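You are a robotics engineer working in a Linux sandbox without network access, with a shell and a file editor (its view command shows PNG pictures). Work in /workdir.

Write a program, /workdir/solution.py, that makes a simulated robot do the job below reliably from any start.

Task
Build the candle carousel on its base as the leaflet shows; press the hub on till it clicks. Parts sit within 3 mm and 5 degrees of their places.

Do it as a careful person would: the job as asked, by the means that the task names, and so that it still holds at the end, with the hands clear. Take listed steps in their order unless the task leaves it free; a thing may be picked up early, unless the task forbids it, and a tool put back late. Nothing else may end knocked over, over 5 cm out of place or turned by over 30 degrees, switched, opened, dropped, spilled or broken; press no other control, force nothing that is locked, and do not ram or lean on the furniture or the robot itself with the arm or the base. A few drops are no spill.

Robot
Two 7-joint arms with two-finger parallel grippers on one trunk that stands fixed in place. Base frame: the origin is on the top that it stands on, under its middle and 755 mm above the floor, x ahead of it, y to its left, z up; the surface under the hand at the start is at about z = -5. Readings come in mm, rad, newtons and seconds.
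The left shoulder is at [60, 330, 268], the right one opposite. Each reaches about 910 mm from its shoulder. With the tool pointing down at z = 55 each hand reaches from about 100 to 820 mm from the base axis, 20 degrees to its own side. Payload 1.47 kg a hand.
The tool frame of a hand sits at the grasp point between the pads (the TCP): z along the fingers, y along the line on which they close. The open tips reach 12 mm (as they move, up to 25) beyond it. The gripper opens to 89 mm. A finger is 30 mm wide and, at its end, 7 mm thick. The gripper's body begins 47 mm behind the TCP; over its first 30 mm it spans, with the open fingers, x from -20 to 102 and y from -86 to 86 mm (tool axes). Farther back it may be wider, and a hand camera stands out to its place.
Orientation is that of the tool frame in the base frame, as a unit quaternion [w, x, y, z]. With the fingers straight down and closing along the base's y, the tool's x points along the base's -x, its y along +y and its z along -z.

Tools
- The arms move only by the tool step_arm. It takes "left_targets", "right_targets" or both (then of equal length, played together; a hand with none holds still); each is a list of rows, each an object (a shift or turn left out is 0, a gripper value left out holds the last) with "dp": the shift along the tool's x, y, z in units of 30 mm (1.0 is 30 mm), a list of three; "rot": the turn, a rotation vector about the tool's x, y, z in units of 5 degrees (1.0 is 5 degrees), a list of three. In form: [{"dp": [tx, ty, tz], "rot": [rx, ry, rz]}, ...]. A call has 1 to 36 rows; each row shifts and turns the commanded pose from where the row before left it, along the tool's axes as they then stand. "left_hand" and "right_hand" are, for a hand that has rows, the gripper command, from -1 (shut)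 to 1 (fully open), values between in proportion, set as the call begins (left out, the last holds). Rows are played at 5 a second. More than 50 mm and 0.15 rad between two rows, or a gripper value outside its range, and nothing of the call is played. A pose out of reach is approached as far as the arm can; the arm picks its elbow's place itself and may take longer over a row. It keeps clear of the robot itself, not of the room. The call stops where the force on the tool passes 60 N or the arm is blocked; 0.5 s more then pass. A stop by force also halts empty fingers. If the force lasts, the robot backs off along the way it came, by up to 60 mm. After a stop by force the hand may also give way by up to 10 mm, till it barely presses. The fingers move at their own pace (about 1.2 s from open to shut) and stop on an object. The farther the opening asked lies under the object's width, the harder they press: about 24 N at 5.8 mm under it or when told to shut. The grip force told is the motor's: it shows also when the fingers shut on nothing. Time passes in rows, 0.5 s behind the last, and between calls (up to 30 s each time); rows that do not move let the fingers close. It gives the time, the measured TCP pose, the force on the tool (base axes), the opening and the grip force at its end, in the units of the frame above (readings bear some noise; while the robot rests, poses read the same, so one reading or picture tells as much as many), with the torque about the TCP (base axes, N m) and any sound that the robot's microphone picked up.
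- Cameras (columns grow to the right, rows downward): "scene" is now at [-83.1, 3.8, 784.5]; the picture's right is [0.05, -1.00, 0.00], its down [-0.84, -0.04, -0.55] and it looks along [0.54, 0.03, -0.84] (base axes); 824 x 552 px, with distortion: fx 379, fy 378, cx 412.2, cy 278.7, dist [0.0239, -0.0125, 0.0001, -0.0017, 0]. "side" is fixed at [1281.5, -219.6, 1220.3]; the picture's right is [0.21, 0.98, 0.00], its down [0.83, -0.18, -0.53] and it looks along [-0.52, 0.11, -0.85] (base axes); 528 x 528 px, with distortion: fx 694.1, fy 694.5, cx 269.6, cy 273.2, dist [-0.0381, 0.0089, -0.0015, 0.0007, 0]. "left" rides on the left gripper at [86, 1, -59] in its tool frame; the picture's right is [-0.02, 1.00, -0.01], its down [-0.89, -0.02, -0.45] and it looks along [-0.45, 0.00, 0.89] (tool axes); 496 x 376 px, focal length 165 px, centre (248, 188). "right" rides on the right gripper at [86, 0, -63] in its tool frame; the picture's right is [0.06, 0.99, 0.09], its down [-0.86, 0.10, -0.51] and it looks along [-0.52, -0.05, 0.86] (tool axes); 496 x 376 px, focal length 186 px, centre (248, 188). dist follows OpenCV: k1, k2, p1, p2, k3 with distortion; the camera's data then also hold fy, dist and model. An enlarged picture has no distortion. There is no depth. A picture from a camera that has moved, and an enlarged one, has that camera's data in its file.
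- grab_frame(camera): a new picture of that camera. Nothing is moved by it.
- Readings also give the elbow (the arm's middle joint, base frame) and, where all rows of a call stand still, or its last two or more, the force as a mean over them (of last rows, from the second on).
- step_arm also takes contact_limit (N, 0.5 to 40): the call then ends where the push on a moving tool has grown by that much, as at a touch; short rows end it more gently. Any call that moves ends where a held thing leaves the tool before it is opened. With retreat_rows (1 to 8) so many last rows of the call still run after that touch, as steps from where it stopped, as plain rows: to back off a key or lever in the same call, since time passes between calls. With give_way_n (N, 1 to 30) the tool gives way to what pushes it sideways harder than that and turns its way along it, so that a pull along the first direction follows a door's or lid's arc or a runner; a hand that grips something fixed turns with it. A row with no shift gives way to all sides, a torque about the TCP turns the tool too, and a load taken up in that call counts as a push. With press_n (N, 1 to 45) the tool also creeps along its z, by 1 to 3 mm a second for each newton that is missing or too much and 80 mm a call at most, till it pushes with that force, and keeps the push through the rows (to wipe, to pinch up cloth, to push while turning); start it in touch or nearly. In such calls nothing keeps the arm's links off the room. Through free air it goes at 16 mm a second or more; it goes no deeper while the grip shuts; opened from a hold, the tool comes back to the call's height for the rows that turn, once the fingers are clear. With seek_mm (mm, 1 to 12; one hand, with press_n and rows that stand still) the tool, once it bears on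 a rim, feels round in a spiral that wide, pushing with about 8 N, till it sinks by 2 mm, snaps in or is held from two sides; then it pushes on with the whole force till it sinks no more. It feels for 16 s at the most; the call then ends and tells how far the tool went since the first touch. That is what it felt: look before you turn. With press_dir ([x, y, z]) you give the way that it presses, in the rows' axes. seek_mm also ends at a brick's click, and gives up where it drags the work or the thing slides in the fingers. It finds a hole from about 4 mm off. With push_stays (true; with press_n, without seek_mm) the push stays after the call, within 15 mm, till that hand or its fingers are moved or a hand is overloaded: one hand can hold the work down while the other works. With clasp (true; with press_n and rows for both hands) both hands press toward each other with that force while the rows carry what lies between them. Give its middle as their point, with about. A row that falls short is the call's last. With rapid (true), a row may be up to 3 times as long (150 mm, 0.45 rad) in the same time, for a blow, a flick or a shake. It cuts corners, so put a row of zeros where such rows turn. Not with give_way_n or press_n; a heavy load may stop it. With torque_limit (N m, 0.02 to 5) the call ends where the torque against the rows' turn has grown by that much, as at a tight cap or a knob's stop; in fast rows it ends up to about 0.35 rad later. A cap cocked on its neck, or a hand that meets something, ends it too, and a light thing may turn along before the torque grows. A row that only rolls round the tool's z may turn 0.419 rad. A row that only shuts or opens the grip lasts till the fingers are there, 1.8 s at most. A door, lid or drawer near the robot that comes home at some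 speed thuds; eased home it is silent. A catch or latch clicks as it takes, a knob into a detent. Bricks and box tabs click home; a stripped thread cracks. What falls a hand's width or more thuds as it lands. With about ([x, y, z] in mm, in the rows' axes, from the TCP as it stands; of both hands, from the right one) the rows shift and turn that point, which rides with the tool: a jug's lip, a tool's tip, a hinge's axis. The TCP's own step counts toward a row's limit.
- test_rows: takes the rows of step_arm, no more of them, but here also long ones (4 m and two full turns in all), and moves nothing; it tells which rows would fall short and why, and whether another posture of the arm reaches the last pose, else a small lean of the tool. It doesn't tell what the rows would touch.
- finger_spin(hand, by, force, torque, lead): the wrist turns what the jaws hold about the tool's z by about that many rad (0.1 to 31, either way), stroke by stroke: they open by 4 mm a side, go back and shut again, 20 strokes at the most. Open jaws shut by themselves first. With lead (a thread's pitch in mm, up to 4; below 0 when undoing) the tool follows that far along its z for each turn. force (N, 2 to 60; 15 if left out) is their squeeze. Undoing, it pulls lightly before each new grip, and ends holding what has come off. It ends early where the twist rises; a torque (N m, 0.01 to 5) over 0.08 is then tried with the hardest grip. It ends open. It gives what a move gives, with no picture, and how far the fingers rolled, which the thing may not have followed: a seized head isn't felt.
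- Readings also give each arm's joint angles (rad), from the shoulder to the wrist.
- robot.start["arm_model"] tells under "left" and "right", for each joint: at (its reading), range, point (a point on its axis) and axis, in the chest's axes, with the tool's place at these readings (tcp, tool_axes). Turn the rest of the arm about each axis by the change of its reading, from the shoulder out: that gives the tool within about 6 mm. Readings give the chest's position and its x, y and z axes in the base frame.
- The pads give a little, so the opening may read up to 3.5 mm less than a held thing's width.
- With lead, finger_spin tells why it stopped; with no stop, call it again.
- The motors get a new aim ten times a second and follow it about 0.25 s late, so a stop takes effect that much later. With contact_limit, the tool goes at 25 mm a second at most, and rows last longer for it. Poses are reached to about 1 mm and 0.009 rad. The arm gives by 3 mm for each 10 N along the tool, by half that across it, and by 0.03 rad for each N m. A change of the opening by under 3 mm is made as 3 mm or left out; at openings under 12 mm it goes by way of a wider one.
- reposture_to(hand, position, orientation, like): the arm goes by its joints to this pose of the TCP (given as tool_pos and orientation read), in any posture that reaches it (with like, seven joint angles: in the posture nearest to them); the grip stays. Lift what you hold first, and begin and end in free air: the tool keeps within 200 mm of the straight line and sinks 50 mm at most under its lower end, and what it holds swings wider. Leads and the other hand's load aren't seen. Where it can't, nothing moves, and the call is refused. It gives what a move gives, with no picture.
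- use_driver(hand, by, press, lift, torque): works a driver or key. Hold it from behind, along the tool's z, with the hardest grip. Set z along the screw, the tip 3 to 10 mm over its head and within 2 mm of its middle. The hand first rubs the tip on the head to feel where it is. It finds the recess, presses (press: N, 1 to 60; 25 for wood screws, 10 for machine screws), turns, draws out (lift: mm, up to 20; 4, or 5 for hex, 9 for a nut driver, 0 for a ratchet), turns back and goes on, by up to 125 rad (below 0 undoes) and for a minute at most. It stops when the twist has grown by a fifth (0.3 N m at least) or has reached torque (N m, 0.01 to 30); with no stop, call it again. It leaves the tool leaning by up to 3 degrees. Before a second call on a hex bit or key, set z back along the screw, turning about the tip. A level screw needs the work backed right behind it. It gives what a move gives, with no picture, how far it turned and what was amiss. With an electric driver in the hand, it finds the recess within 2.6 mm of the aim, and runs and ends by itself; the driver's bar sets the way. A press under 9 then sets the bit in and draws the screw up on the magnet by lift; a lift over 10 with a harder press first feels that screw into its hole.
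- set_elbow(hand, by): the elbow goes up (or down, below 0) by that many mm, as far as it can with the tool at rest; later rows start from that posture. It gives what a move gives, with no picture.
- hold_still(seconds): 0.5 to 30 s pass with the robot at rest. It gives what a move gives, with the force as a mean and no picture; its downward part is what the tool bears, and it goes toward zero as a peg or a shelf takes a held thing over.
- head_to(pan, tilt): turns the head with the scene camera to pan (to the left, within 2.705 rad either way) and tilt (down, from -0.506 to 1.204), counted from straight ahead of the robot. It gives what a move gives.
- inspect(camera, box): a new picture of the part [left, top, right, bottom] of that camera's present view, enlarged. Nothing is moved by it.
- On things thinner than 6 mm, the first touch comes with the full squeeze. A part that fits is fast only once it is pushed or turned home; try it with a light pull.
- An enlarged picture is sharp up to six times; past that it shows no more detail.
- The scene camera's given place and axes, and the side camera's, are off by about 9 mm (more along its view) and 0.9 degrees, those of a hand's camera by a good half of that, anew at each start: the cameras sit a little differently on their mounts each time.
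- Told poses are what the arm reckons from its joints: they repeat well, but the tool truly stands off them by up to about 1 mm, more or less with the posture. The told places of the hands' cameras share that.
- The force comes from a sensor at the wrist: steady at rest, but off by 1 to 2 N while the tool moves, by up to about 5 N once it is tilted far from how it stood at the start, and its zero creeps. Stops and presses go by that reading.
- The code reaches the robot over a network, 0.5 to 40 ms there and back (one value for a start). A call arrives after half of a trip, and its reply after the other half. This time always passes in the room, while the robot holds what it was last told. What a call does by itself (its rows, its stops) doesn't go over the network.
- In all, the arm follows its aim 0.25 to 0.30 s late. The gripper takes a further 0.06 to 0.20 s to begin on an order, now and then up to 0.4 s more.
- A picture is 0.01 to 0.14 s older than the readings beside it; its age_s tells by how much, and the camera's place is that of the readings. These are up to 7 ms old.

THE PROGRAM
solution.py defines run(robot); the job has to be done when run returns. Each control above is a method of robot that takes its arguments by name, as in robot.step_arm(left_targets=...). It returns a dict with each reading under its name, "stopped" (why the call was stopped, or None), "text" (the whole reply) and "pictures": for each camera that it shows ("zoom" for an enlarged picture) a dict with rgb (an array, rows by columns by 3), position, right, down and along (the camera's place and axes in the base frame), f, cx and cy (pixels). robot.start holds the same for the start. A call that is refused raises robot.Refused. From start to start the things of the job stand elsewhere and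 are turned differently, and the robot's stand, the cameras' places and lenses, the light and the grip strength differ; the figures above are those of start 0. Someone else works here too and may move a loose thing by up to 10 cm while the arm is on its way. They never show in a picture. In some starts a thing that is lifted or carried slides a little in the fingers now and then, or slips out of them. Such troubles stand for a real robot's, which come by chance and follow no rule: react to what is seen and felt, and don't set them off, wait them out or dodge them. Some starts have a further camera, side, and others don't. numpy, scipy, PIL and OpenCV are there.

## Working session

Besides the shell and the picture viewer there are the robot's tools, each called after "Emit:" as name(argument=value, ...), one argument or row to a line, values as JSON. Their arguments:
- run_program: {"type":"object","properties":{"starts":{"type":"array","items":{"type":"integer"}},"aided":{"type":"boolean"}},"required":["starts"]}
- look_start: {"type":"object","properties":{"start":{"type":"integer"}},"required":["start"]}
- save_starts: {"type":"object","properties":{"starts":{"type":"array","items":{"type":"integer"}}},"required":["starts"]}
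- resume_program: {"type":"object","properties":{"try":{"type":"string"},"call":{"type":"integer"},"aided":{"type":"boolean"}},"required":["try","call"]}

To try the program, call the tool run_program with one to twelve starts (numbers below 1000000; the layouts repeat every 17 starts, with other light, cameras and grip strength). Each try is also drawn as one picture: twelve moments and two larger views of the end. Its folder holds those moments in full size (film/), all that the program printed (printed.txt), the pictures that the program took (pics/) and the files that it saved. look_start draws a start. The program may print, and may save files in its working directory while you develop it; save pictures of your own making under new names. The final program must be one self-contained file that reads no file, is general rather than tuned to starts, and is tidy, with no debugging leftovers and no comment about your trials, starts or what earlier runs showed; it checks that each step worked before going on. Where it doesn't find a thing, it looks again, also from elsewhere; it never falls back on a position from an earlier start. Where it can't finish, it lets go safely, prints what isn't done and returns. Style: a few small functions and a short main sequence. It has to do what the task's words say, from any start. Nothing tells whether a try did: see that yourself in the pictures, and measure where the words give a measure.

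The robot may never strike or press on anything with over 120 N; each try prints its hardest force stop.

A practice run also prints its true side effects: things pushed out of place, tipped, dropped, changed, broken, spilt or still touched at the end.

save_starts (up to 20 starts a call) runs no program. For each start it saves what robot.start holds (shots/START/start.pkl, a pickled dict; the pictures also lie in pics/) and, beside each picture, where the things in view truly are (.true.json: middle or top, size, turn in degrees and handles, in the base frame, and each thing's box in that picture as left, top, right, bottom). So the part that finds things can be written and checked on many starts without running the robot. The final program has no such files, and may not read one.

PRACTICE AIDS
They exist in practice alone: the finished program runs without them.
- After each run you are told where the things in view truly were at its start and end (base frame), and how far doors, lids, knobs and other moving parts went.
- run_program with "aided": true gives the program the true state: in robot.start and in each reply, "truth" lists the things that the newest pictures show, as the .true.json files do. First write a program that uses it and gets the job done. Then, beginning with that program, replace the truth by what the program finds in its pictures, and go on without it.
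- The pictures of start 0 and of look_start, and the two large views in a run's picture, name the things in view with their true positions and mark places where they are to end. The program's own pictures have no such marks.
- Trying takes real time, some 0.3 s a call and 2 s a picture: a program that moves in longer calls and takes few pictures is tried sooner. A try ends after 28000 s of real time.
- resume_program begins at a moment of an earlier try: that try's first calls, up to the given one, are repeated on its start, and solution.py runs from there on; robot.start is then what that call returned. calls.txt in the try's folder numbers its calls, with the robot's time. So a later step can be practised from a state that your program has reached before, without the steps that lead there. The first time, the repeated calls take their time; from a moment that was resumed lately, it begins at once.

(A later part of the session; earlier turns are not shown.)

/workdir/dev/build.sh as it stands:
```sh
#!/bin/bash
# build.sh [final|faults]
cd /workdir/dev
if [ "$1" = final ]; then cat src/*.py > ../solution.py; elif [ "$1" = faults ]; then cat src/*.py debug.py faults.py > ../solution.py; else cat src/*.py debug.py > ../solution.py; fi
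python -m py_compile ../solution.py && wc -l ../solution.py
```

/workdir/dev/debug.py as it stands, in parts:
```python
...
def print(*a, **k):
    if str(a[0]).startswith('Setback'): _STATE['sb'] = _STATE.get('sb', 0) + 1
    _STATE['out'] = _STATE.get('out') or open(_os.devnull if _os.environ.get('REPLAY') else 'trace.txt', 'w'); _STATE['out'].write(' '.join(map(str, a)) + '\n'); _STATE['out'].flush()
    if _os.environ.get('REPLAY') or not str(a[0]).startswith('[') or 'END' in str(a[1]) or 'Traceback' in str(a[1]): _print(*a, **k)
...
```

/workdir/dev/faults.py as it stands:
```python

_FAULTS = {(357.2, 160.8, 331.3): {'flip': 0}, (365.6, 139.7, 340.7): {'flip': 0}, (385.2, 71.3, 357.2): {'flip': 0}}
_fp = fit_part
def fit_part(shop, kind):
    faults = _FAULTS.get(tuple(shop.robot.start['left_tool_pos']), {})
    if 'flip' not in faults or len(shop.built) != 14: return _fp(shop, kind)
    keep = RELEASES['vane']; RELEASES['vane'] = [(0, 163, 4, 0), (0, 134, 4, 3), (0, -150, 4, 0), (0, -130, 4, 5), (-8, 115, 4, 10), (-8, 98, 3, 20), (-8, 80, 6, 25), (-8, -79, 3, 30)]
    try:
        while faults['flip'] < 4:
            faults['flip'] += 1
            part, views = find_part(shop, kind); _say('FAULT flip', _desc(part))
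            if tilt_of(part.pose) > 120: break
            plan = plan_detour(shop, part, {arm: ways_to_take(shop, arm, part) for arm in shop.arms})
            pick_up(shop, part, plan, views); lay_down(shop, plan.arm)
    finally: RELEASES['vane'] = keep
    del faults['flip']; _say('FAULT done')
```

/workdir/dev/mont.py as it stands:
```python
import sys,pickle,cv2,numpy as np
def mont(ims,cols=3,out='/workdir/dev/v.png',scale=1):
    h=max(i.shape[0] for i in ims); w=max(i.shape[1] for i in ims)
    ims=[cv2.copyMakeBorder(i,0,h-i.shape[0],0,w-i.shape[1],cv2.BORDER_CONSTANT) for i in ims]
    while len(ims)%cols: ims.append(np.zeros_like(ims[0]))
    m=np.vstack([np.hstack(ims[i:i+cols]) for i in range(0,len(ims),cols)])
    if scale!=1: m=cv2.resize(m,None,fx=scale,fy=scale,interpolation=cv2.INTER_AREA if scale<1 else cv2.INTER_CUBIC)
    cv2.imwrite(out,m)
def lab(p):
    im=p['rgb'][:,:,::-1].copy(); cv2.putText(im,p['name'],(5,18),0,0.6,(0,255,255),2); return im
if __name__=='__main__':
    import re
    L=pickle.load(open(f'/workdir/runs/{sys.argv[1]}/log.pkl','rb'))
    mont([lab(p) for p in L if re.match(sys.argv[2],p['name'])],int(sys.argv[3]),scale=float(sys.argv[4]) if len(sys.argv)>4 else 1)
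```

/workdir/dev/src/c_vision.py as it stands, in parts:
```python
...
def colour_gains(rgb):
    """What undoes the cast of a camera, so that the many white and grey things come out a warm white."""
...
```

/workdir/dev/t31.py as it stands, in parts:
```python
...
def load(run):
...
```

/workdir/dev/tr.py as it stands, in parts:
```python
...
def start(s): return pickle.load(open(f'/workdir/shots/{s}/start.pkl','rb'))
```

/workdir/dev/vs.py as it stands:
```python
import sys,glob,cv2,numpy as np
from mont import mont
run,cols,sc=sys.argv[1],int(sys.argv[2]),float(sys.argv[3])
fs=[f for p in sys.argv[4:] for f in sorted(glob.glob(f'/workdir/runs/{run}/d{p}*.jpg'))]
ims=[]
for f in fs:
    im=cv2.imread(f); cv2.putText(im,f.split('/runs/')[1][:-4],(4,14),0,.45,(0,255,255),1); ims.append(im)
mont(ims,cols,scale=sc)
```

```bash
cd /workdir/dev; for s in 101 102 103; do echo == $s; sed -n '/FAULT flip/,$p' ../runs/040_start$s/trace.txt | grep -v "in hand\|down \|!" | cut -c1-170; done
```

```text
== 101
[761] FAULT flip vane [ 601.  -405.    16.1] ypr[  6.1   9.8 -30.1] s0.92
[761] detour 24.7 right [21.  0.  6.] lean46 2.4s
[769] held vane [ 601.4 -404.8   16.2] ypr[  6.    9.9 -30.1] s0.92 gap 13.7 off [ 1.4 -0.2 -0. ] q [-0.44  0.86  0.02  1.41  0.56  1.47 -0.7 ]
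[800] study vane [515.9 312.8  37.6] ypr[ 120.1   -0.1 -130.2] s0.92 -> vane [538.6 322.4  16.2] ypr[115.1  10.  -30.4] s0.88 1.9s
[800] FAULT flip vane [538.6 322.4  16.2] ypr[115.1  10.  -30.4] s0.88
[800] detour 15.7 left [21.  0.  6.] lean45 2.5s
[809] held vane [538.9 322.4  15.6] ypr[115.    9.8 -30.3] s0.88 gap 13.3 off [ 0.2  0.2 -1.3] q [-0.14  0.96  0.03  1.22  0.32  1.69 -1.41]
[829] study vane [520.5 318.6  34.3] ypr[  -0.     0.1 -130.1] s0.88 -> vane [518.2 293.1  16.3] ypr[ -6.8   9.6 -30.6] s0.86 2.2s
[829] FAULT flip vane [518.2 293.1  16.3] ypr[ -6.8   9.6 -30.6] s0.86
[829] detour 15.8 left [21.  0.  6.] lean44 2.7s
[837] held vane [518.  293.   16.4] ypr[ -7.2   9.8 -30.1] s0.86 gap 12.5 off [-0.3 -0.4 -1. ] q [ 0.47  0.31 -0.05  2.38 -1.17  0.85  1.06]
[863] study vane [518.9 318.9  33.3] ypr[   0.3   -0.4 -150.4] s0.86 -> vane [484.1 359.2  17.7] ypr[-16.   -0.3 162.8] s0.91 2.0s
[863] FAULT flip vane [484.1 359.2  17.7] ypr[-16.   -0.3 162.8] s0.91
[863] FAULT done
[870] study vane [484.1 359.2  17.7] ypr[-16.   -0.3 162.8] s0.91 -> vane [484.3 359.1  18.6] ypr[-16.1  -0.3 162.7] s0.90 1.9s
[870] plan none {'right': 3, 'left': 29}
[870] detour 34.1 left [  0.   0. -10.] lean72 0.9s
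[882] held vane [484.7 359.7  17.9] ypr[-16.1  -0.1 162.8] s0.90 gap 11.0 off [0.1 1.1 0.2] q [-1.12  0.94  0.63  1.79  0.32  1.51 -2.48]
[907] study vane [520.2 318.6  26. ] ypr[ 159.8  -10.3 -105.8] s0.90 -> vane [521.4 323.2  21.2] ypr[151.4  -7.1 -75.5] s0.92 1.9s
[907] plan none {'right': 2, 'left': 28}
[907] detour 10.0 left [21.  0.  6.] lean7 3.2s
[915] held vane [521.1 323.3  21.3] ypr[151.3  -7.  -75.6] s0.92 gap 12.9 off [-0.   0.8  1.2] q [ 0.11  0.4  -0.05  2.08 -0.07  0.77  2.76]
[936] study vane [521.8 317.2  19.5] ypr[-159.9   11.2  -29.9] s0.92 -> vane [521.4 317.   16.4] ypr[-158.1   10.1  -29.9] s0.88 2.0s
[936] plan 8.2 left at[19.  0.  6.] spin/roll/pitch[ -0.   0. -15.] early0.0 lean30 0.2s
[943] held vane [521.5 316.8  16.3] ypr[-158.2   10.   -30.6] s0.88 gap 12.2 off [ 0.6 -0.3 -0.7] q [ 0.23  0.61 -0.04  1.74 -0.37  1.2   0.9 ]
[970] confirm vane True [0.86, 0.75]
[979] held hub [569.9 -31.5 185.5] ypr[26.4  0.  -0. ] s0.89 gap 16.7 off [1.  0.1 0.7] q [ 0.62  0.55 -0.01  1.32  0.01  1.27  0.03]
[985]   carousel moved [-0.24  0.16 -0.1 ] 0.10 rotor -180.0->179.6
[985] turned rotor 6 -> 179.6
[1003]   misfit vane 0.62 [0.1 0.5 0.1] tilt 4.1
The carousel is built.
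[1006] END setbacks 0 real 1836s cpu 231s sim 1456.4
== 102
[749] FAULT flip vane [ 786.3 -270.    10.7] ypr[132.3   1.9  -9.4] s0.74
[749] detour 64.8 right [20.  0.  6.] lean10 0.3s
[756] held vane [ 786.1 -269.6   11.1] ypr[132.3   1.8  -9.6] s0.74 gap 12.0 off [-1.3  0.6  0.1] q [0.02 1.12 0.02 0.9  0.09 0.98 0.82]
[787] study vane [331.1 228.4  25.5] ypr[-0.1 -0.4  0.1] s0.74 -> vane [332.2 229.   15.9] ypr[  0.4   9.3 -32.7] s0.86 2.4s
[787] FAULT flip vane [332.2 229.   15.9] ypr[  0.4   9.3 -32.7] s0.86
[787] detour 15.9 left [21.  0.  6.] lean42 4.2s
[797] held vane [332.5 229.3  16.5] ypr[  0.3   9.3 -32. ] s0.86 gap 12.5 off [ 0.9 -0.2  0.8] q [ 0.67  0.08  0.22  2.67 -0.78  1.01  1.32]
[822] study vane [391.8 312.7  34.7] ypr[ -80.    -0.1 -149.9] s0.86 -> vane [405.9 328.2  17.2] ypr[-81.3  -0.2 162.3] s0.84 2.0s
[822] FAULT flip vane [405.9 328.2  17.2] ypr[-81.3  -0.2 162.3] s0.84
[822] FAULT done
[829] study vane [405.9 328.2  17.2] ypr[-81.3  -0.2 162.3] s0.84 -> vane [405.9 327.8  17.7] ypr[-81.3  -0.3 162.5] s0.88 2.0s
[829] plan none {'right': 4, 'left': 24}
[829] detour 32.8 left [  0.   0. -10.] lean32 0.9s
[837] held vane [406.  328.1  17.8] ypr[-81.2  -0.3 162.6] s0.88 gap 10.9 off [0.3 0.4 0.2] q [-0.13  0.36 -0.01  2.13  0.01  1.22  0.01]
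[860] study vane [392.5 312.8  26.8] ypr[-160.   -10.  -105.9] s0.88 -> vane [391.7 316.5  20.1] ypr[-160.2   -7.6  -74.9] s0.86 1.8s
[860] plan none {'right': 4, 'left': 17}
[860] detour 10.0 left [21.  0.  6.] lean8 2.3s
[868] held vane [391.5 316.9  20.4] ypr[-160.    -7.9  -75. ] s0.86 gap 12.8 off [0.2 0.1 0.4] q [ 0.22  0.1  -0.22  2.53  0.12  0.66  0.26]
[891] study vane [332.2 232.2  23.2] ypr[120.   11.2 -30. ] s0.86 -> vane [325.7 224.4  15.6] ypr[115.4   9.9 -30.3] s0.84 1.8s
[891] plan 9.2 right at[20.  0.  6.] spin/roll/pitch[-180.    0.    0.] early0.0 lean32 0.1s
[904] held vane [325.6 224.7  15.2] ypr[115.2  10.1 -29.8] s0.84 gap 12.0 off [ 0.6  0.2 -0.8] q [ 1.21  0.57  0.    1.92 -0.95  0.59 -0.06]
[928] confirm vane True [0.68, 0.74]
The carousel is built.
[945] END setbacks 1 real 1788s cpu 269s sim 1370.4
== 103
[690] FAULT flip vane [ 396.8 -499.    28.9] ypr[-98.3   3.3   1.3] s0.86
[690] detour 63.4 right [20.  0.  6.] lean4 1.2s
[699] held vane [ 396.4 -499.    28.9] ypr[-98.4   3.3   1.3] s0.86 gap 12.5 off [-0.2 -0.1  0.7] q [-0.35  0.   -0.07  2.62  0.13  0.51 -1.96]
[731] study vane [590.3 167.3  30. ] ypr[80.   0.3 -2.5] s0.86 -> vane [589.  167.8  20.1] ypr[ 81.2   9.8 -30.3] s0.85 2.3s
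[731] FAULT flip vane [589.  167.8  20.1] ypr[ 81.2   9.8 -30.3] s0.85
[731] detour 41.4 left [21.  0.  6.] lean10 2.0s
Setback: the fingers did not get the vane.
[749] study vane [588.8 168.   20.1] ypr[ 81.3   9.8 -30.3] s0.85 -> vane [593.6 165.8  20.7] ypr[ 82.4  10.1 -30.1] s0.91 1.9s
[749] FAULT flip vane [593.6 165.8  20.7] ypr[ 82.4  10.1 -30.1] s0.91
[749] detour 40.3 left [20.  0.  6.] lean49 1.9s
[762] held vane [593.3 166.2  20.1] ypr[ 82.4   9.8 -30.5] s0.91 gap 12.5 off [-0.1  0.5 -0. ] q [ 0.42  0.6  -0.02  2.47  0.11 -0.79 -1.34]
[786] study vane [587.  171.9  33.6] ypr[160.3  -3.5   3.3] s0.91 -> vane [583.4 171.9  19.9] ypr[165.6  10.  -30.1] s0.91 2.0s
[786] FAULT flip vane [583.4 171.9  19.9] ypr[165.6  10.  -30.1] s0.91
[786] detour 15.4 left [21.  0.  6.] lean46 2.6s
[793] held vane [583.9 172.1  20.1] ypr[165.5  10.  -29.8] s0.91 gap 12.8 off [1.8 1.  1.8] q [-0.03  0.68  0.04  1.76  0.95  1.04  2.17]
[809] FAULT done
[816] study vane [588.6 171.8  40.4] ypr[   0.1   -0.3 -129.8] s0.91 -> vane [590.6 138.8  19.8] ypr[  0.5   9.7 -30.5] s0.87 2.1s
[816] plan 9.3 left at[19.  0.  6.] spin/roll/pitch[180.   0.  15.] early0.0 lean30 0.1s
[823] held vane [590.8 138.4  20. ] ypr[  0.5   9.9 -30.9] s0.87 gap 12.5 off [-0.2  0.3 -0.1] q [ 0.16  0.41  0.08  2.14  0.97  0.55 -0.49]
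[852] confirm vane True [0.61, 0.77]
The carousel is built.
[870] END setbacks 1 real 1647s cpu 216s sim 1225.8
```

```bash
cd /workdir/dev; ./build.sh; du -sh ../runs; df -h /workdir | tail -1
```

```text
2212 ../solution.py
14G	../runs
/dev/vda        252G   16G   66G  20% /
```

Emit:
run_program(
  starts=[323,324,325,326,327,328,329,330],
)

```text
start 323: the program ran to its end; ended at 1040 s after 741 calls; force stops 0; side effects: none; picture: runs/041_start323/film.png
truly, at the start (base frame, mm): carousel base middle [454.0, -78.0, 31.0], turned -59.0 degrees; carousel turntable middle [232.0, 214.0, 75.0], turned -160.0 degrees; carousel fir middle [386.0, 57.0, 48.0], turned 120.0 degrees; carousel snowman middle [351.0, 118.0, 43.0], turned 120.0 degrees; tealight middle [427.0, 168.0, 18.0], turned -51.0 degrees; carousel post middle [325.0, 22.0, 73.0], turned 120.0 degrees; tealight middle [374.0, 234.0, 18.0], turned 17.0 degrees; carousel post middle [290.0, 83.0, 73.0], turned 120.0 degrees; carousel beam middle [486.0, 179.0, 20.0], turned -60.0 degrees; carousel vane middle [683.0, -195.0, 25.0], turned -60.0 degrees; carousel vane middle [605.0, -240.0, 25.0], turned -60.0 degrees; carousel vane middle [494.0, -276.0, 13.0], turned -15.0 degrees; carousel vane middle [782.0, -280.0, 16.0], turned 148.0 degrees; carousel vane middle [677.0, -366.0, 25.0], turned -60.0 degrees; carousel vane middle [600.0, -411.0, 25.0], turned -60.0 degrees; vane hub middle [400.0, 341.0, 32.0], turned -91.0 degrees
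truly, at the end (base frame, mm): carousel base middle [454.0, -78.0, 31.0], turned -59.0 degrees; carousel turntable middle [455.0, -78.0, 107.0], turned 124.0 degrees; carousel fir middle [473.0, -107.0, 77.0], turned 99.0 degrees; carousel snowman middle [436.0, -50.0, 72.0], turned -121.0 degrees; tealight middle [517.0, -40.0, 36.0], turned -57.0 degrees; carousel post middle [418.0, -18.0, 87.0], turned -162.0 degrees; tealight middle [390.0, -117.0, 36.0], turned -115.0 degrees; carousel post middle [491.0, -138.0, 87.0], turned -163.0 degrees; carousel beam middle [454.0, -78.0, 143.0], turned -58.0 degrees; carousel vane middle [415.0, -18.0, 177.0], turned 123.0 degrees; carousel vane middle [526.0, -74.0, 177.0], turned 3.0 degrees; carousel vane middle [383.0, -82.0, 177.0], turned -177.0 degrees; carousel vane middle [422.0, -142.0, 177.0], turned -117.0 degrees; carousel vane middle [487.0, -14.0, 177.0], turned 63.0 degrees; carousel vane middle [494.0, -138.0, 177.0], turned -57.0 degrees; vane hub middle [455.0, -78.0, 185.0], turned 3.0 degrees
The carousel is built.
[741] END setbacks 0 real 1394s cpu 187s sim 1039.8

start 324: the program ran to its end; ended at 1046 s after 783 calls; force stops 0; side effects: none; picture: runs/041_start324/film.png
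truly, at the start (base frame, mm): carousel base middle [513.0, -173.0, 36.0], turned 81.0 degrees; carousel turntable middle [522.0, 174.0, 80.0], turned -180.0 degrees; carousel fir middle [542.0, -24.0, 48.0], turned 101.0 degrees; carousel snowman middle [502.0, 51.0, 43.0], turned -129.0 degrees; tealight middle [602.0, -1.0, 22.0], turned 107.0 degrees; carousel post middle [451.0, 10.0, 77.0], turned -43.0 degrees; tealight middle [618.0, 109.0, 22.0], turned -147.0 degrees; carousel post middle [461.0, 79.0, 77.0], turned 82.0 degrees; carousel beam middle [668.0, 40.0, 25.0], turned -101.0 degrees; carousel vane middle [595.0, -383.0, 29.0], turned -98.0 degrees; carousel vane middle [506.0, -370.0, 29.0], turned -98.0 degrees; carousel vane middle [417.0, -356.0, 29.0], turned -98.0 degrees; carousel vane middle [574.0, -526.0, 29.0], turned -98.0 degrees; carousel vane middle [485.0, -513.0, 29.0], turned -98.0 degrees; carousel vane middle [396.0, -500.0, 29.0], turned -98.0 degrees; vane hub middle [702.0, 238.0, 37.0], turned 161.0 degrees
truly, at the end (base frame, mm): carousel base middle [513.0, -173.0, 36.0], turned 81.0 degrees; carousel turntable middle [513.0, -173.0, 112.0], turned 83.0 degrees; carousel fir middle [509.0, -207.0, 81.0], turned 36.0 degrees; carousel snowman middle [517.0, -139.0, 76.0], turned -24.0 degrees; tealight middle [587.0, -184.0, 40.0], turned 105.0 degrees; carousel post middle [524.0, -104.0, 92.0], turned -87.0 degrees; tealight middle [440.0, -161.0, 40.0], turned 28.0 degrees; carousel post middle [503.0, -242.0, 92.0], turned 161.0 degrees; carousel beam middle [513.0, -173.0, 148.0], turned -99.0 degrees; carousel vane middle [504.0, -244.0, 181.0], turned -98.0 degrees; carousel vane middle [523.0, -101.0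, 181.0], turned 82.0 degrees; carousel vane middle [571.0, -216.0, 181.0], turned -37.0 degrees; carousel vane middle [580.0, -145.0, 181.0], turned 23.0 degrees; carousel vane middle [456.0, -129.0, 181.0], turned 143.0 degrees; carousel vane middle [447.0, -200.0, 181.0], turned -157.0 degrees; vane hub middle [513.0, -173.0, 189.0], turned -158.0 degrees
The carousel is built.
[783] END setbacks 0 real 1388s cpu 179s sim 1045.8

start 325: the program ran to its end; ended at 1036 s after 733 calls; force stops 0; side effects: none; picture: runs/041_start325/film.png
truly, at the start (base frame, mm): carousel base middle [502.0, -71.0, 33.0], turned -168.0 degrees; carousel turntable middle [435.0, 336.0, 77.0], turned -69.0 degrees; carousel fir middle [704.0, -76.0, 45.0], turned -145.0 degrees; carousel snowman middle [671.0, 32.0, 40.0], turned 131.0 degrees; tealight middle [570.0, 168.0, 19.0], turned 177.0 degrees; carousel post middle [422.0, 71.0, 74.0], turned 82.0 degrees; tealight middle [396.0, 182.0, 19.0], turned -98.0 degrees; carousel post middle [408.0, 140.0, 74.0], turned 28.0 degrees; carousel beam middle [611.0, 187.0, 22.0], turned 116.0 degrees; carousel vane middle [730.0, -211.0, 16.0], turned 121.0 degrees; carousel vane middle [606.0, -265.0, 26.0], turned -78.0 degrees; carousel vane middle [465.0, -314.0, 10.0], turned -79.0 degrees; carousel vane middle [724.0, -388.0, 26.0], turned -78.0 degrees; carousel vane middle [636.0, -407.0, 26.0], turned -78.0 degrees; carousel vane middle [548.0, -426.0, 26.0], turned -78.0 degrees; vane hub middle [584.0, 354.0, 34.0], turned -178.0 degrees
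truly, at the end (base frame, mm): carousel base middle [503.0, -71.0, 33.0], turned -168.0 degrees; carousel turntable middle [503.0, -71.0, 109.0], turned 12.0 degrees; carousel fir middle [470.0, -78.0, 78.0], turned -130.0 degrees; carousel snowman middle [537.0, -64.0, 73.0], turned 159.0 degrees; tealight middle [519.0, -144.0, 37.0], turned 93.0 degrees; carousel post middle [435.0, -85.0, 89.0], turned 40.0 degrees; tealight middle [489.0, 2.0, 37.0], turned -90.0 degrees; carousel post middle [572.0, -57.0, 89.0], turned 5.0 degrees; carousel beam middle [504.0, -71.0, 145.0], turned -168.0 degrees; carousel vane middle [433.0, -86.0, 179.0], turned -168.0 degrees; carousel vane middle [481.0, -140.0, 179.0], turned -108.0 degrees; carousel vane middle [525.0, -3.0, 179.0], turned 72.0 degrees; carousel vane middle [455.0, -18.0, 179.0], turned 132.0 degrees; carousel vane middle [551.0, -124.0, 179.0], turned -48.0 degrees; carousel vane middle [573.0, -56.0, 179.0], turned 12.0 degrees; vane hub middle [503.0, -71.0, 186.0], turned -168.0 degrees
The carousel is built.
[733] END setbacks 0 real 1384s cpu 186s sim 1036.1

start 326: the program ran to its end; ended at 1162 s after 821 calls; force stops 0; side effects: none; picture: runs/041_start326/film.png
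truly, at the start (base frame, mm): carousel base middle [463.0, -73.0, 27.0], turned 131.0 degrees; carousel turntable middle [205.0, 141.0, 71.0], turned -133.0 degrees; carousel fir middle [338.0, 44.0, 44.0], turned -160.0 degrees; carousel snowman middle [363.0, 95.0, 15.0], turned 83.0 degrees; tealight middle [367.0, 127.0, 14.0], turned 177.0 degrees; carousel post middle [276.0, -28.0, 65.0], turned 109.0 degrees; tealight middle [331.0, 169.0, 14.0], turned -50.0 degrees; carousel post middle [231.0, 77.0, 65.0], turned 32.0 degrees; carousel beam middle [431.0, 184.0, 16.0], turned -59.0 degrees; carousel vane middle [673.0, -154.0, 20.0], turned -50.0 degrees; carousel vane middle [604.0, -211.0, 20.0], turned -50.0 degrees; carousel vane middle [535.0, -269.0, 20.0], turned -50.0 degrees; carousel vane middle [766.0, -265.0, 20.0], turned -50.0 degrees; carousel vane middle [697.0, -323.0, 20.0], turned -50.0 degrees; carousel vane middle [628.0, -380.0, 20.0], turned -50.0 degrees; vane hub middle [309.0, 338.0, 28.0], turned 119.0 degrees
truly, at the end (base frame, mm): carousel base middle [463.0, -73.0, 27.0], turned 130.0 degrees; carousel turntable middle [463.0, -73.0, 103.0], turned 130.0 degrees; carousel fir middle [485.0, -99.0, 73.0], turned 175.0 degrees; carousel snowman middle [441.0, -47.0, 68.0], turned 26.0 degrees; tealight middle [407.0, -120.0, 31.0], turned 96.0 degrees; carousel post middle [418.0, -19.0, 83.0], turned -177.0 degrees; tealight middle [520.0, -25.0, 31.0], turned 17.0 degrees; carousel post middle [508.0, -127.0, 83.0], turned -174.0 degrees; carousel beam middle [463.0, -73.0, 139.0], turned -50.0 degrees; carousel vane middle [510.0, -128.0, 173.0], turned -50.0 degrees; carousel vane middle [417.0, -17.0, 173.0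], turned 130.0 degrees; carousel vane middle [392.0, -85.0, 173.0], turned -170.0 degrees; carousel vane middle [488.0, -5.0, 173.0], turned 70.0 degrees; carousel vane middle [534.0, -60.0, 173.0], turned 10.0 degrees; carousel vane middle [438.0, -140.0, 173.0], turned -110.0 degrees; vane hub middle [463.0, -73.0, 180.0], turned -50.0 degrees
The carousel is built.
[821] END setbacks 0 real 1514s cpu 193s sim 1161.8

start 327: the program ran to its end; ended at 1228 s after 846 calls; force stops 0; side effects: none; picture: runs/041_start327/film.png
truly, at the start (base frame, mm): carousel base middle [515.0, -101.0, 35.0], turned 88.0 degrees; carousel turntable middle [351.0, 273.0, 79.0], turned -148.0 degrees; carousel fir middle [436.0, 49.0, 48.0], turned 8.0 degrees; carousel snowman middle [529.0, 97.0, 23.0], turned 120.0 degrees; tealight middle [675.0, -32.0, 18.0], turned 131.0 degrees; carousel post middle [395.0, 61.0, 77.0], turned 58.0 degrees; tealight middle [439.0, 214.0, 22.0], turned 3.0 degrees; carousel post middle [382.0, 130.0, 77.0], turned 100.0 degrees; carousel beam middle [600.0, 154.0, 24.0], turned 100.0 degrees; carousel vane middle [711.0, -202.0, 12.0], turned 101.0 degrees; carousel vane middle [569.0, -281.0, 28.0], turned -80.0 degrees; carousel vane middle [480.0, -297.0, 28.0], turned -80.0 degrees; carousel vane middle [706.0, -420.0, 16.0], turned 154.0 degrees; carousel vane middle [595.0, -423.0, 28.0], turned -80.0 degrees; carousel vane middle [506.0, -440.0, 28.0], turned -80.0 degrees; vane hub middle [512.0, 331.0, 36.0], turned 123.0 degrees
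truly, at the end (base frame, mm): carousel base middle [515.0, -100.0, 35.0], turned 89.0 degrees; carousel turntable middle [516.0, -100.0, 111.0], turned -92.0 degrees; carousel fir middle [516.0, -67.0, 81.0], turned 110.0 degrees; carousel snowman middle [515.0, -134.0, 76.0], turned -75.0 degrees; tealight middle [590.0, -102.0, 39.0], turned -99.0 degrees; carousel post middle [517.0, -31.0, 91.0], turned 48.0 degrees; tealight middle [441.0, -98.0, 39.0], turned 156.0 degrees; carousel post middle [514.0, -170.0, 91.0], turned 22.0 degrees; carousel beam middle [516.0, -100.0, 147.0], turned 89.0 degrees; carousel vane middle [579.0, -66.0, 181.0], turned 28.0 degrees; carousel vane middle [577.0, -138.0, 181.0], turned -32.0 degrees; carousel vane middle [452.0, -135.0, 181.0], turned -152.0 degrees; carousel vane middle [513.0, -172.0, 181.0], turned -92.0 degrees; carousel vane middle [518.0, -29.0, 181.0], turned 88.0 degrees; carousel vane middle [454.0, -63.0, 181.0], turned 148.0 degrees; vane hub middle [516.0, -100.0, 188.0], turned -152.0 degrees
The carousel is built.
[846] END setbacks 0 real 1609s cpu 299s sim 1227.7

start 328: the program ran to its end; ended at 1052 s after 730 calls; force stops 0; side effects: none; picture: runs/041_start328/film.png
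truly, at the start (base frame, mm): carousel base middle [516.0, -74.0, 32.0], turned -92.0 degrees; carousel turntable middle [501.0, 325.0, 76.0], turned 129.0 degrees; carousel fir middle [643.0, -148.0, 44.0], turned -161.0 degrees; carousel snowman middle [664.0, -52.0, 39.0], turned 133.0 degrees; tealight middle [579.0, 141.0, 18.0], turned 160.0 degrees; carousel post middle [423.0, 68.0, 70.0], turned -126.0 degrees; tealight middle [616.0, 264.0, 18.0], turned 81.0 degrees; carousel post middle [438.0, 162.0, 73.0], turned -83.0 degrees; carousel beam middle [662.0, 137.0, 18.0], turned 59.0 degrees; carousel vane middle [630.0, -279.0, 25.0], turned -91.0 degrees; carousel vane middle [540.0, -277.0, 25.0], turned -91.0 degrees; carousel vane middle [450.0, -276.0, 25.0], turned -91.0 degrees; carousel vane middle [627.0, -424.0, 25.0], turned -91.0 degrees; carousel vane middle [537.0, -422.0, 25.0], turned -91.0 degrees; carousel vane middle [447.0, -421.0, 25.0], turned -91.0 degrees; vane hub middle [677.0, 333.0, 33.0], turned -73.0 degrees
truly, at the end (base frame, mm): carousel base middle [519.0, -77.0, 32.0], turned -92.0 degrees; carousel turntable middle [519.0, -77.0, 108.0], turned -95.0 degrees; carousel fir middle [522.0, -43.0, 77.0], turned -1.0 degrees; carousel snowman middle [516.0, -111.0, 72.0], turned 24.0 degrees; tealight middle [445.0, -73.0, 36.0], turned 4.0 degrees; carousel post middle [522.0, -7.0, 88.0], turned -88.0 degrees; tealight middle [592.0, -80.0, 36.0], turned 11.0 degrees; carousel post middle [516.0, -147.0, 88.0], turned 113.0 degrees; carousel beam middle [519.0, -77.0, 144.0], turned -93.0 degrees; carousel vane middle [513.0, -148.0, 177.0], turned -94.0 degrees; carousel vane middle [460.0, -36.0, 177.0],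 turned 146.0 degrees; carousel vane middle [578.0, -117.0, 177.0], turned -34.0 degrees; carousel vane middle [584.0, -45.0, 177.0], turned 26.0 degrees; carousel vane middle [524.0, -5.0, 177.0], turned 86.0 degrees; carousel vane middle [454.0, -108.0, 177.0], turned -154.0 degrees; vane hub middle [519.0, -77.0, 185.0], turned -94.0 degrees
The carousel is built.
[730] END setbacks 0 real 1340s cpu 173s sim 1051.7

start 329: the program ran to its end; ended at 1078 s after 675 calls; force stops 0; side effects: none; picture: runs/041_start329/film.png
truly, at the start (base frame, mm): carousel base middle [531.0, -133.0, 32.0], turned -106.0 degrees; carousel turntable middle [524.0, 272.0, 76.0], turned 127.0 degrees; carousel fir middle [490.0, 49.0, 44.0], turned -62.0 degrees; carousel snowman middle [583.0, 113.0, 39.0], turned -175.0 degrees; tealight middle [586.0, 59.0, 18.0], turned -167.0 degrees; carousel post middle [449.0, 61.0, 73.0], turned 86.0 degrees; tealight middle [607.0, 154.0, 18.0], turned -140.0 degrees; carousel post middle [454.0, 131.0, 73.0], turned -36.0 degrees; carousel beam middle [662.0, 94.0, 21.0], turned -102.0 degrees; carousel vane middle [703.0, -167.0, 7.0], turned -116.0 degrees; carousel vane middle [530.0, -313.0, 25.0], turned -94.0 degrees; carousel vane middle [243.0, -312.0, 4.0], turned -39.0 degrees; carousel vane middle [630.0, -374.0, 13.0], turned -179.0 degrees; carousel vane middle [519.0, -457.0, 25.0], turned -94.0 degrees; carousel vane middle [430.0, -451.0, 25.0], turned -94.0 degrees; vane hub middle [670.0, 258.0, 33.0], turned 52.0 degrees
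truly, at the end (base frame, mm): carousel base middle [531.0, -133.0, 32.0], turned -106.0 degrees; carousel turntable middle [531.0, -134.0, 108.0], turned -109.0 degrees; carousel fir middle [542.0, -101.0, 77.0], turned 30.0 degrees; carousel snowman middle [520.0, -166.0, 72.0], turned 12.0 degrees; tealight middle [459.0, -114.0, 36.0], turned 21.0 degrees; carousel post middle [550.0, -67.0, 88.0], turned 98.0 degrees; tealight middle [602.0, -155.0, 36.0], turned 19.0 degrees; carousel post middle [511.0, -200.0, 88.0], turned 81.0 degrees; carousel beam middle [530.0, -133.0, 144.0], turned -106.0 degrees; carousel vane middle [703.0, -167.0, 7.0], turned -116.0 degrees; carousel vane middle [530.0, -313.0, 25.0], turned -94.0 degrees; carousel vane middle [243.0, -312.0, 4.0], turned -39.0 degrees; carousel vane middle [630.0, -374.0, 13.0], turned -179.0 degrees; carousel vane middle [519.0, -458.0, 25.0], turned -94.0 degrees; carousel vane middle [430.0, -451.0, 25.0], turned -94.0 degrees; vane hub middle [531.0, -134.0, 185.0], turned -48.0 degrees
Stopped: no loose vane is to be seen. Not built in: vane, vane, vane, vane, vane, vane.
[675] END setbacks 0 real 1436s cpu 341s sim 1078.5

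start 330: the program ran to its end; ended at 1071 s after 752 calls; force stops 0; side effects: none; picture: runs/041_start330/film.png
truly, at the start (base frame, mm): carousel base middle [537.0, -116.0, 32.0], turned 87.0 degrees; carousel turntable middle [450.0, 278.0, 76.0], turned 103.0 degrees; carousel fir middle [466.0, 4.0, 20.0], turned 176.0 degrees; carousel snowman middle [467.0, 144.0, 44.0], turned 108.0 degrees; tealight middle [549.0, 129.0, 18.0], turned -68.0 degrees; carousel post middle [395.0, 76.0, 73.0], turned 88.0 degrees; tealight middle [545.0, 207.0, 18.0], turned -171.0 degrees; carousel post middle [398.0, 146.0, 73.0], turned 0.0 degrees; carousel beam middle [623.0, 145.0, 21.0], turned -99.0 degrees; carousel vane middle [582.0, -298.0, 25.0], turned -92.0 degrees; carousel vane middle [492.0, -294.0, 25.0], turned -92.0 degrees; carousel vane middle [402.0, -291.0, 25.0], turned -92.0 degrees; carousel vane middle [577.0, -443.0, 25.0], turned -92.0 degrees; carousel vane middle [487.0, -439.0, 25.0], turned -92.0 degrees; carousel vane middle [397.0, -436.0, 25.0], turned -92.0 degrees; vane hub middle [637.0, 312.0, 33.0], turned 144.0 degrees
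truly, at the end (base frame, mm): carousel base middle [537.0, -116.0, 32.0], turned 87.0 degrees; carousel turntable middle [538.0, -116.0, 108.0], turned 90.0 degrees; carousel fir middle [537.0, -150.0, 77.0], turned 29.0 degrees; carousel snowman middle [538.0, -82.0, 72.0], turned -136.0 degrees; tealight middle [464.0, -113.0, 36.0], turned 70.0 degrees; carousel post middle [540.0, -46.0, 88.0], turned -84.0 degrees; tealight middle [611.0, -120.0, 36.0], turned -4.0 degrees; carousel post middle [534.0, -186.0, 88.0], turned 117.0 degrees; carousel beam middle [538.0, -116.0, 144.0], turned -93.0 degrees; carousel vane middle [537.0, -44.0, 178.0], turned 90.0 degrees; carousel vane middle [538.0, -188.0, 178.0], turned -90.0 degrees; carousel vane middle [600.0, -152.0, 178.0], turned -30.0 degrees; carousel vane middle [475.0, -80.0, 178.0], turned 150.0 degrees; carousel vane middle [476.0, -152.0, 178.0], turned -150.0 degrees; carousel vane middle [600.0, -80.0, 178.0], turned 30.0 degrees; vane hub middle [538.0, -116.0, 185.0], turned -150.0 degrees
The carousel is built.
[752] END setbacks 0 real 1377s cpu 180s sim 1070.8
```

```bash
cd /workdir/dev; head -5 ../runs/041_start329/trace.txt | cut -c1-260; sed -n '/confirm hub/,$p' ../runs/041_start329/trace.txt | cut -c1-200; grep study ../runs/041_start329/trace.txt | head -10 | cut -c1-160; ls ../runs/041_start329/*study_vane*
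```

```text
[13] head [0. 0. 0.] [0. 0. 0.] tiles 6 stock hub0.89 turn0.88 beam0.87 post0.86 vane0.86 vane0.84 post0.84 vane0.84 vane0.78 snow0.72 teal0.71 teal0.68 vane0.68 fir0.65
[46] calibrated right [-4.45  2.81 -4.56] [0.01 0.63 0.95] base [ 530.2 -133.6   35.1] ypr[73.5  0.   0. ] s0.00
[79] calibrated left [ 1.72 -2.27  4.01] [-0.2   0.13  1.48] base [ 531.1 -133.4   35.4] ypr[73.5  0.   0. ] s0.00
[83] head [-5.44 15.93  1.21] [ 0.41  0.03 -0.05] tiles 6 stock hub0.90 beam0.88 turn0.88 vane0.85 post0.85 post0.85 vane0.84 vane0.84 vane0.79 teal0.71 snow0.70 teal0.67 fir0.69 vane0.67
[90] study turntable [522.4 273.   74.4] ypr[17.  -0.7 -0.3] s0.88 -> turntable [523.4 271.7  75.4] ypr[126.8   0.    0.1] s0.83 2.1s
[479] confirm hub True [0.89, 0.89]
[491]   anyhow vane [ 530.9 -313.    24.5] ypr[-94.5   3.4   1.1] s0.50
[491] study vane [ 536.2 -316.5   18. ] ypr[-96.    1.2  -0. ] s0.85 -> None 12.5s
[497]   anyhow vane [ 520.2 -457.8   25.1] ypr[-94.6   3.5   1.2] s0.46
[497] study vane [ 525.9 -463.6   17.3] ypr[-94.9   2.2   0.7] s0.84 -> None 13.4s
[504]   anyhow vane [ 370.3 -465.6   70. ] ypr[135.6  23.1 -89.1] s0.30
[504] study vane [ 434.1 -455.9   17.5] ypr[-94.7   2.1   1.6] s0.84 -> None 13.1s
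[512]   anyhow vane [ 653.4 -110.9  111.1] ypr[-119.5   55.3   32.8] s0.32
[512] study vane [ 693.5 -164.1   18. ] ypr[-116.2    1.   -54.7] s0.67 -> None 13.7s
[520]   anyhow vane [ 630.1 -373.9   12.9] ypr[-178.9   -0.3  -19.3] s0.52
[520] study vane [ 623.4 -371.2   21.6] ypr[-179.3   -0.9  -19.7] s0.79 -> None 12.5s
[540]   anyhow vane [ 531.1 -313.6   24.7] ypr[-94.4   3.4   1.1] s0.44
[540] study vane [ 531.8 -315.3   21.1] ypr[-95.3   2.2   1.3] s0.85 -> None 12.4s
[546]   anyhow vane [ 430.2 -450.9   24.2] ypr[-94.4   3.5   1.2] s0.45
[546] study vane [ 429.1 -453.2   21.5] ypr[-94.8   2.8   1. ] s0.85 -> None 13.1s
[552]   anyhow vane [ 530.9 -312.7   24. ] ypr[-94.6   3.3   0.9] s0.51
[552] study vane [ 530.1 -314.4   23.1] ypr[-95.1   2.4   0.4] s0.86 -> None 12.7s
[560]   anyhow vane [ 430.2 -450.9   24.4] ypr[-94.9   3.3   0.9] s0.47
[560] study vane [ 428.  -452.3   23.1] ypr[-94.6   3.1   1.3] s0.84 -> None 12.7s
Stopped: no loose vane is to be seen. Not built in: vane, vane, vane, vane, vane, vane.
[675] END setbacks 0 real 1436s cpu 341s sim 1078.5
[90] study turntable [522.4 273.   74.4] ypr[17.  -0.7 -0.3] s0.88 -> turntable [523.4 271.7  75.4] ypr[126.8   0.    0.1] s0.83 2.1s
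[136] study snowman [583.8 114.3  37.7] ypr[164.8   0.7   0. ] s0.70 -> snowman [582.8 113.3  38.9] ypr[-85.3   0.3  -0. ] s0.78 2.5s
[181] study fir [489.3  49.7  44.4] ypr[37.7  0.1  0. ] s0.69 -> fir [489.7  49.   44.3] ypr[116.3   0.4   0. ] s0.74 3.2s
[221] study tealight [585.4  58.2  17.9] ypr[-89.1   0.8  -0. ] s0.67 -> tealight [585.4  58.7  18.3] ypr[-99.5   1.7   0. ] s0.66 5.4s
[277] study tealight [599.8 153.   25.7] ypr[12.9 88.1 -0. ] s0.71 -> tealight [606.5 153.5  18.4] ypr[-13.2   2.6  -0. ] s0.68 5.6s
[321] study post [448.6  61.8  73. ] ypr[124.    0.2   0. ] s0.85 -> post [448.9  61.3  72.9] ypr[-14.2   0.1   0. ] s0.84 1.8s
[364] study post [446.9 127.5  68.5] ypr[-142.2    1.3    0. ] s0.85 -> post [454.  130.7  72.7] ypr[76.5  0.5 -0. ] s0.79 1.7s
[410] study beam [663.9  94.   19.2] ypr[77.8 -0.2  0.4] s0.88 -> beam [661.5  94.1  20.5] ypr[77.9  0.1 -0.7] s0.81 2.4s
[447] study hub [670.5 258.   33.2] ypr[52.   0.4 -0.2] s0.90 -> hub [669.6 258.1  32.7] ypr[-8.   0.1 -0. ] s0.86 3.1s
[491] study vane [ 536.2 -316.5   18. ] ypr[-96.    1.2  -0. ] s0.85 -> None 12.5s
../runs/041_start329/d0491_study_vane.jpg
../runs/041_start329/d0497_study_vane.jpg
../runs/041_start329/d0504_study_vane.jpg
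../runs/041_start329/d0512_study_vane.jpg
../runs/041_start329/d0520_study_vane.jpg
../runs/041_start329/d0540_study_vane.jpg
../runs/041_start329/d0546_study_vane.jpg
../runs/041_start329/d0552_study_vane.jpg
../runs/041_start329/d0560_study_vane.jpg
```

```bash
cd /workdir/dev; python vs.py 041_start329 2 0.8 '0491_*' '0504_*' '0447_*' '0090_*' 2>&1 | tail -1
```

```text
(no output)
```

View /workdir/dev/v.png

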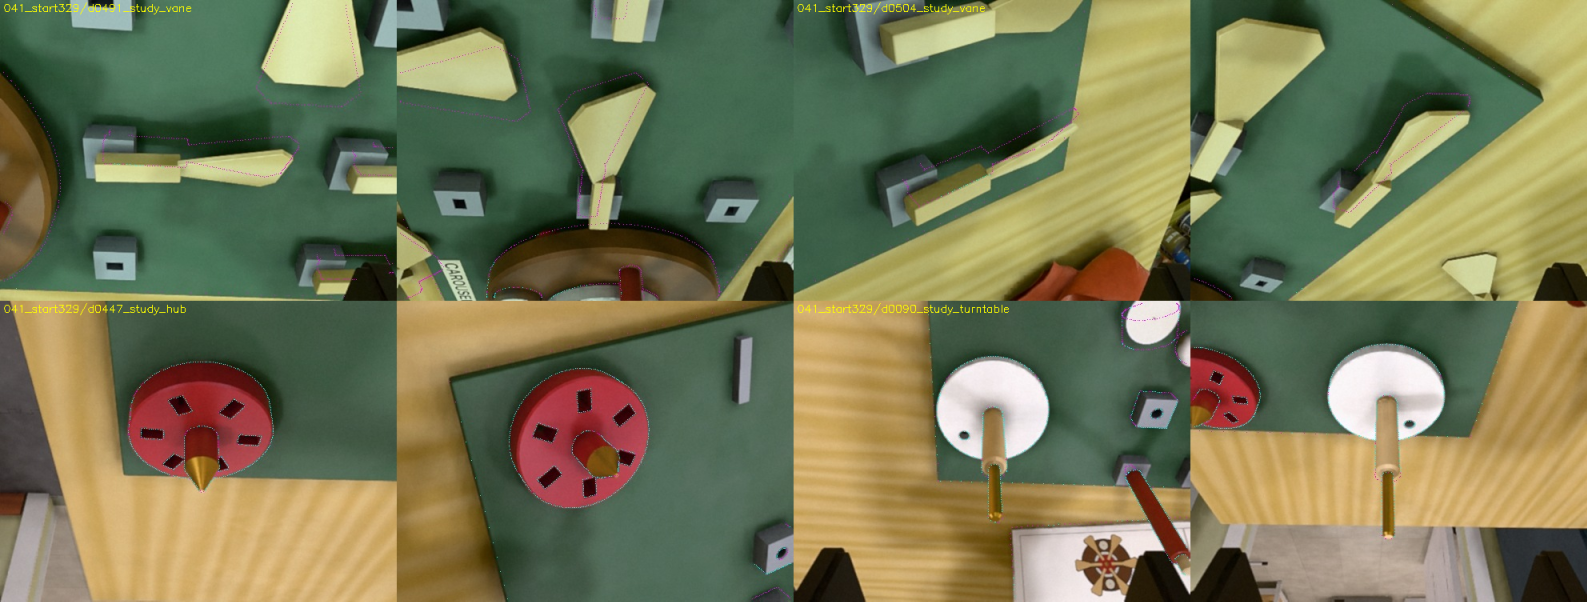

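```bash
cd /workdir/dev; cat > t50.py <<'E'
import sys,glob,pickle,numpy as np,os
np.set_printoptions(precision=2,suppress=True,linewidth=220)
G=globals()
exec(''.join(open(f).read() for f in sorted(glob.glob('/workdir/dev/src/*.py'))),G)
def starts():
    S={}
    for p in glob.glob('/workdir/shots/*/start.pkl'): S[int(p.split('/')[-2])]=p
    for p in glob.glob('/workdir/runs/0*_start*/log00.pk'): S[int(p.split('/')[-2].split('start')[1])]=p
    for n in sorted(S): yield n,pickle.load(open(S[n],'rb'))
def hsv(rgb): return cv2.cvtColor(rgb.reshape(1,-1,3).astype(np.float32)/255,cv2.COLOR_RGB2HSV)[0]
if __name__=='__main__':
  rows=[]
  for n,s in starts():
    for c in ('left','right','scene'):
        rgb=s['pictures'][c]['rgb']; g=colour_gains(rgb); px=rgb[::3,::3].reshape(-1,3); H=hsv(px)
        t=(H[:,0]>15)&(H[:,0]<65)&(H[:,1]>.3)&(H[:,2]>.45); m=(H[:,0]>90)&(H[:,0]<185)&(H[:,1]>.2)&(H[:,2]>.12)
        T=np.median(px[t],0); M=np.median(px[m],0)
        rows.append((n,c,g,hsv(T)[0],hsv(T*g)[0],hsv(M)[0],hsv(M*g)[0],t.mean(),m.mean(),T,M))
  pickle.dump(rows,open('cast.pk','wb'))
  print(len(rows))
  for k,name in (3,'table raw'),(4,'table bal'),(5,'mat raw'),(6,'mat bal'):
      A=np.array([r[k] for r in rows]); print(name,*np.percentile(A,[0,2,16,50,84,98,100],axis=0).T)
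  for r in sorted(rows,key=lambda r:-abs(r[4][0]-38))[:12]: print(*r[:7],round(r[7],2),round(r[8],2))
  print(min(r[7] for r in rows),min(r[8] for r in rows))
E
python t50.py
```

```text
354
table raw [16.7  19.26 26.69 36.08 45.99 54.78 61.36] [0.32 0.34 0.38 0.44 0.51 0.56 0.62] [0.47 0.54 0.63 0.73 0.82 0.94 0.99]
table bal [16.45 20.21 26.83 36.36 44.06 47.53 50.  ] [0.31 0.33 0.38 0.44 0.5  0.56 0.61] [0.47 0.55 0.64 0.72 0.82 0.93 0.99]
mat raw [ 93.6  105.52 120.   131.11 142.17 152.48 169.5 ] [0.22 0.23 0.26 0.3  0.35 0.41 0.46] [0.19 0.25 0.31 0.36 0.4  0.45 0.51]
mat bal [113.28 117.96 124.28 131.31 140.98 148.96 177.01] [0.23 0.24 0.26 0.29 0.33 0.38 0.43] [0.19 0.25 0.31 0.35 0.39 0.44 0.52]
210 right [1. 1. 1.] [16.74  0.36  0.47] [16.45  0.35  0.47] [138.75   0.33   0.19] [139.53   0.33   0.19] 0.13 0.08
107 right [1.   0.99 1.02] [20.57  0.33  0.82] [17.7   0.32  0.82] [129.23   0.25   0.42] [133.86   0.24   0.41] 0.21 0.08
5 right [1.01 0.99 1.  ] [20.27  0.37  0.78] [18.62  0.38  0.78] [127.5    0.27   0.35] [127.17   0.26   0.34] 0.25 0.06
101 left [1.02 0.99 1.  ] [21.52  0.38  0.95] [19.26  0.4   0.96] [132.73   0.34   0.38] [130.76   0.32   0.38] 0.33 0.06
319 left [1.02 0.96 1.03] [28.05  0.38  0.8 ] [19.37  0.37  0.82] [135.88   0.3    0.45] [142.72   0.25   0.43] 0.23 0.03
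327 right [1.02 0.95 1.03] [27.33  0.43  0.82] [19.63  0.43  0.84] [140.69   0.32   0.35] [147.12   0.27   0.34] 0.25 0.08
107 left [1.   0.97 1.03] [25.85  0.37  0.7 ] [19.82  0.34  0.7 ] [135.     0.27   0.35] [143.31   0.25   0.34] 0.33 0.12
319 scene [1.04 0.98 0.98] [24.    0.41  0.67] [20.19  0.44  0.69] [136.19   0.38   0.33] [131.83   0.34   0.32] 0.16 0.02
208 left [1.07 0.97 0.96] [25.6   0.4   0.73] [20.55  0.46  0.78] [135.     0.37   0.38] [124.38   0.3    0.37] 0.35 0.1
107 scene [1.   0.98 1.01] [24.16  0.37  0.81] [20.91  0.37  0.82] [135.48   0.3    0.4 ] [138.01   0.29   0.39] 0.19 0.03
208 right [1.02 1.   0.98] [21.27  0.41  0.75] [21.14  0.44  0.77] [128.89   0.3    0.36] [122.3    0.28   0.36] 0.25 0.09
309 scene [0.98 1.01 1.01] [20.    0.48  0.8 ] [21.71  0.47  0.79] [124.8    0.29   0.34] [128.89   0.31   0.35] 0.18 0.04
0.02127557850449417 0.015203671830177854
```

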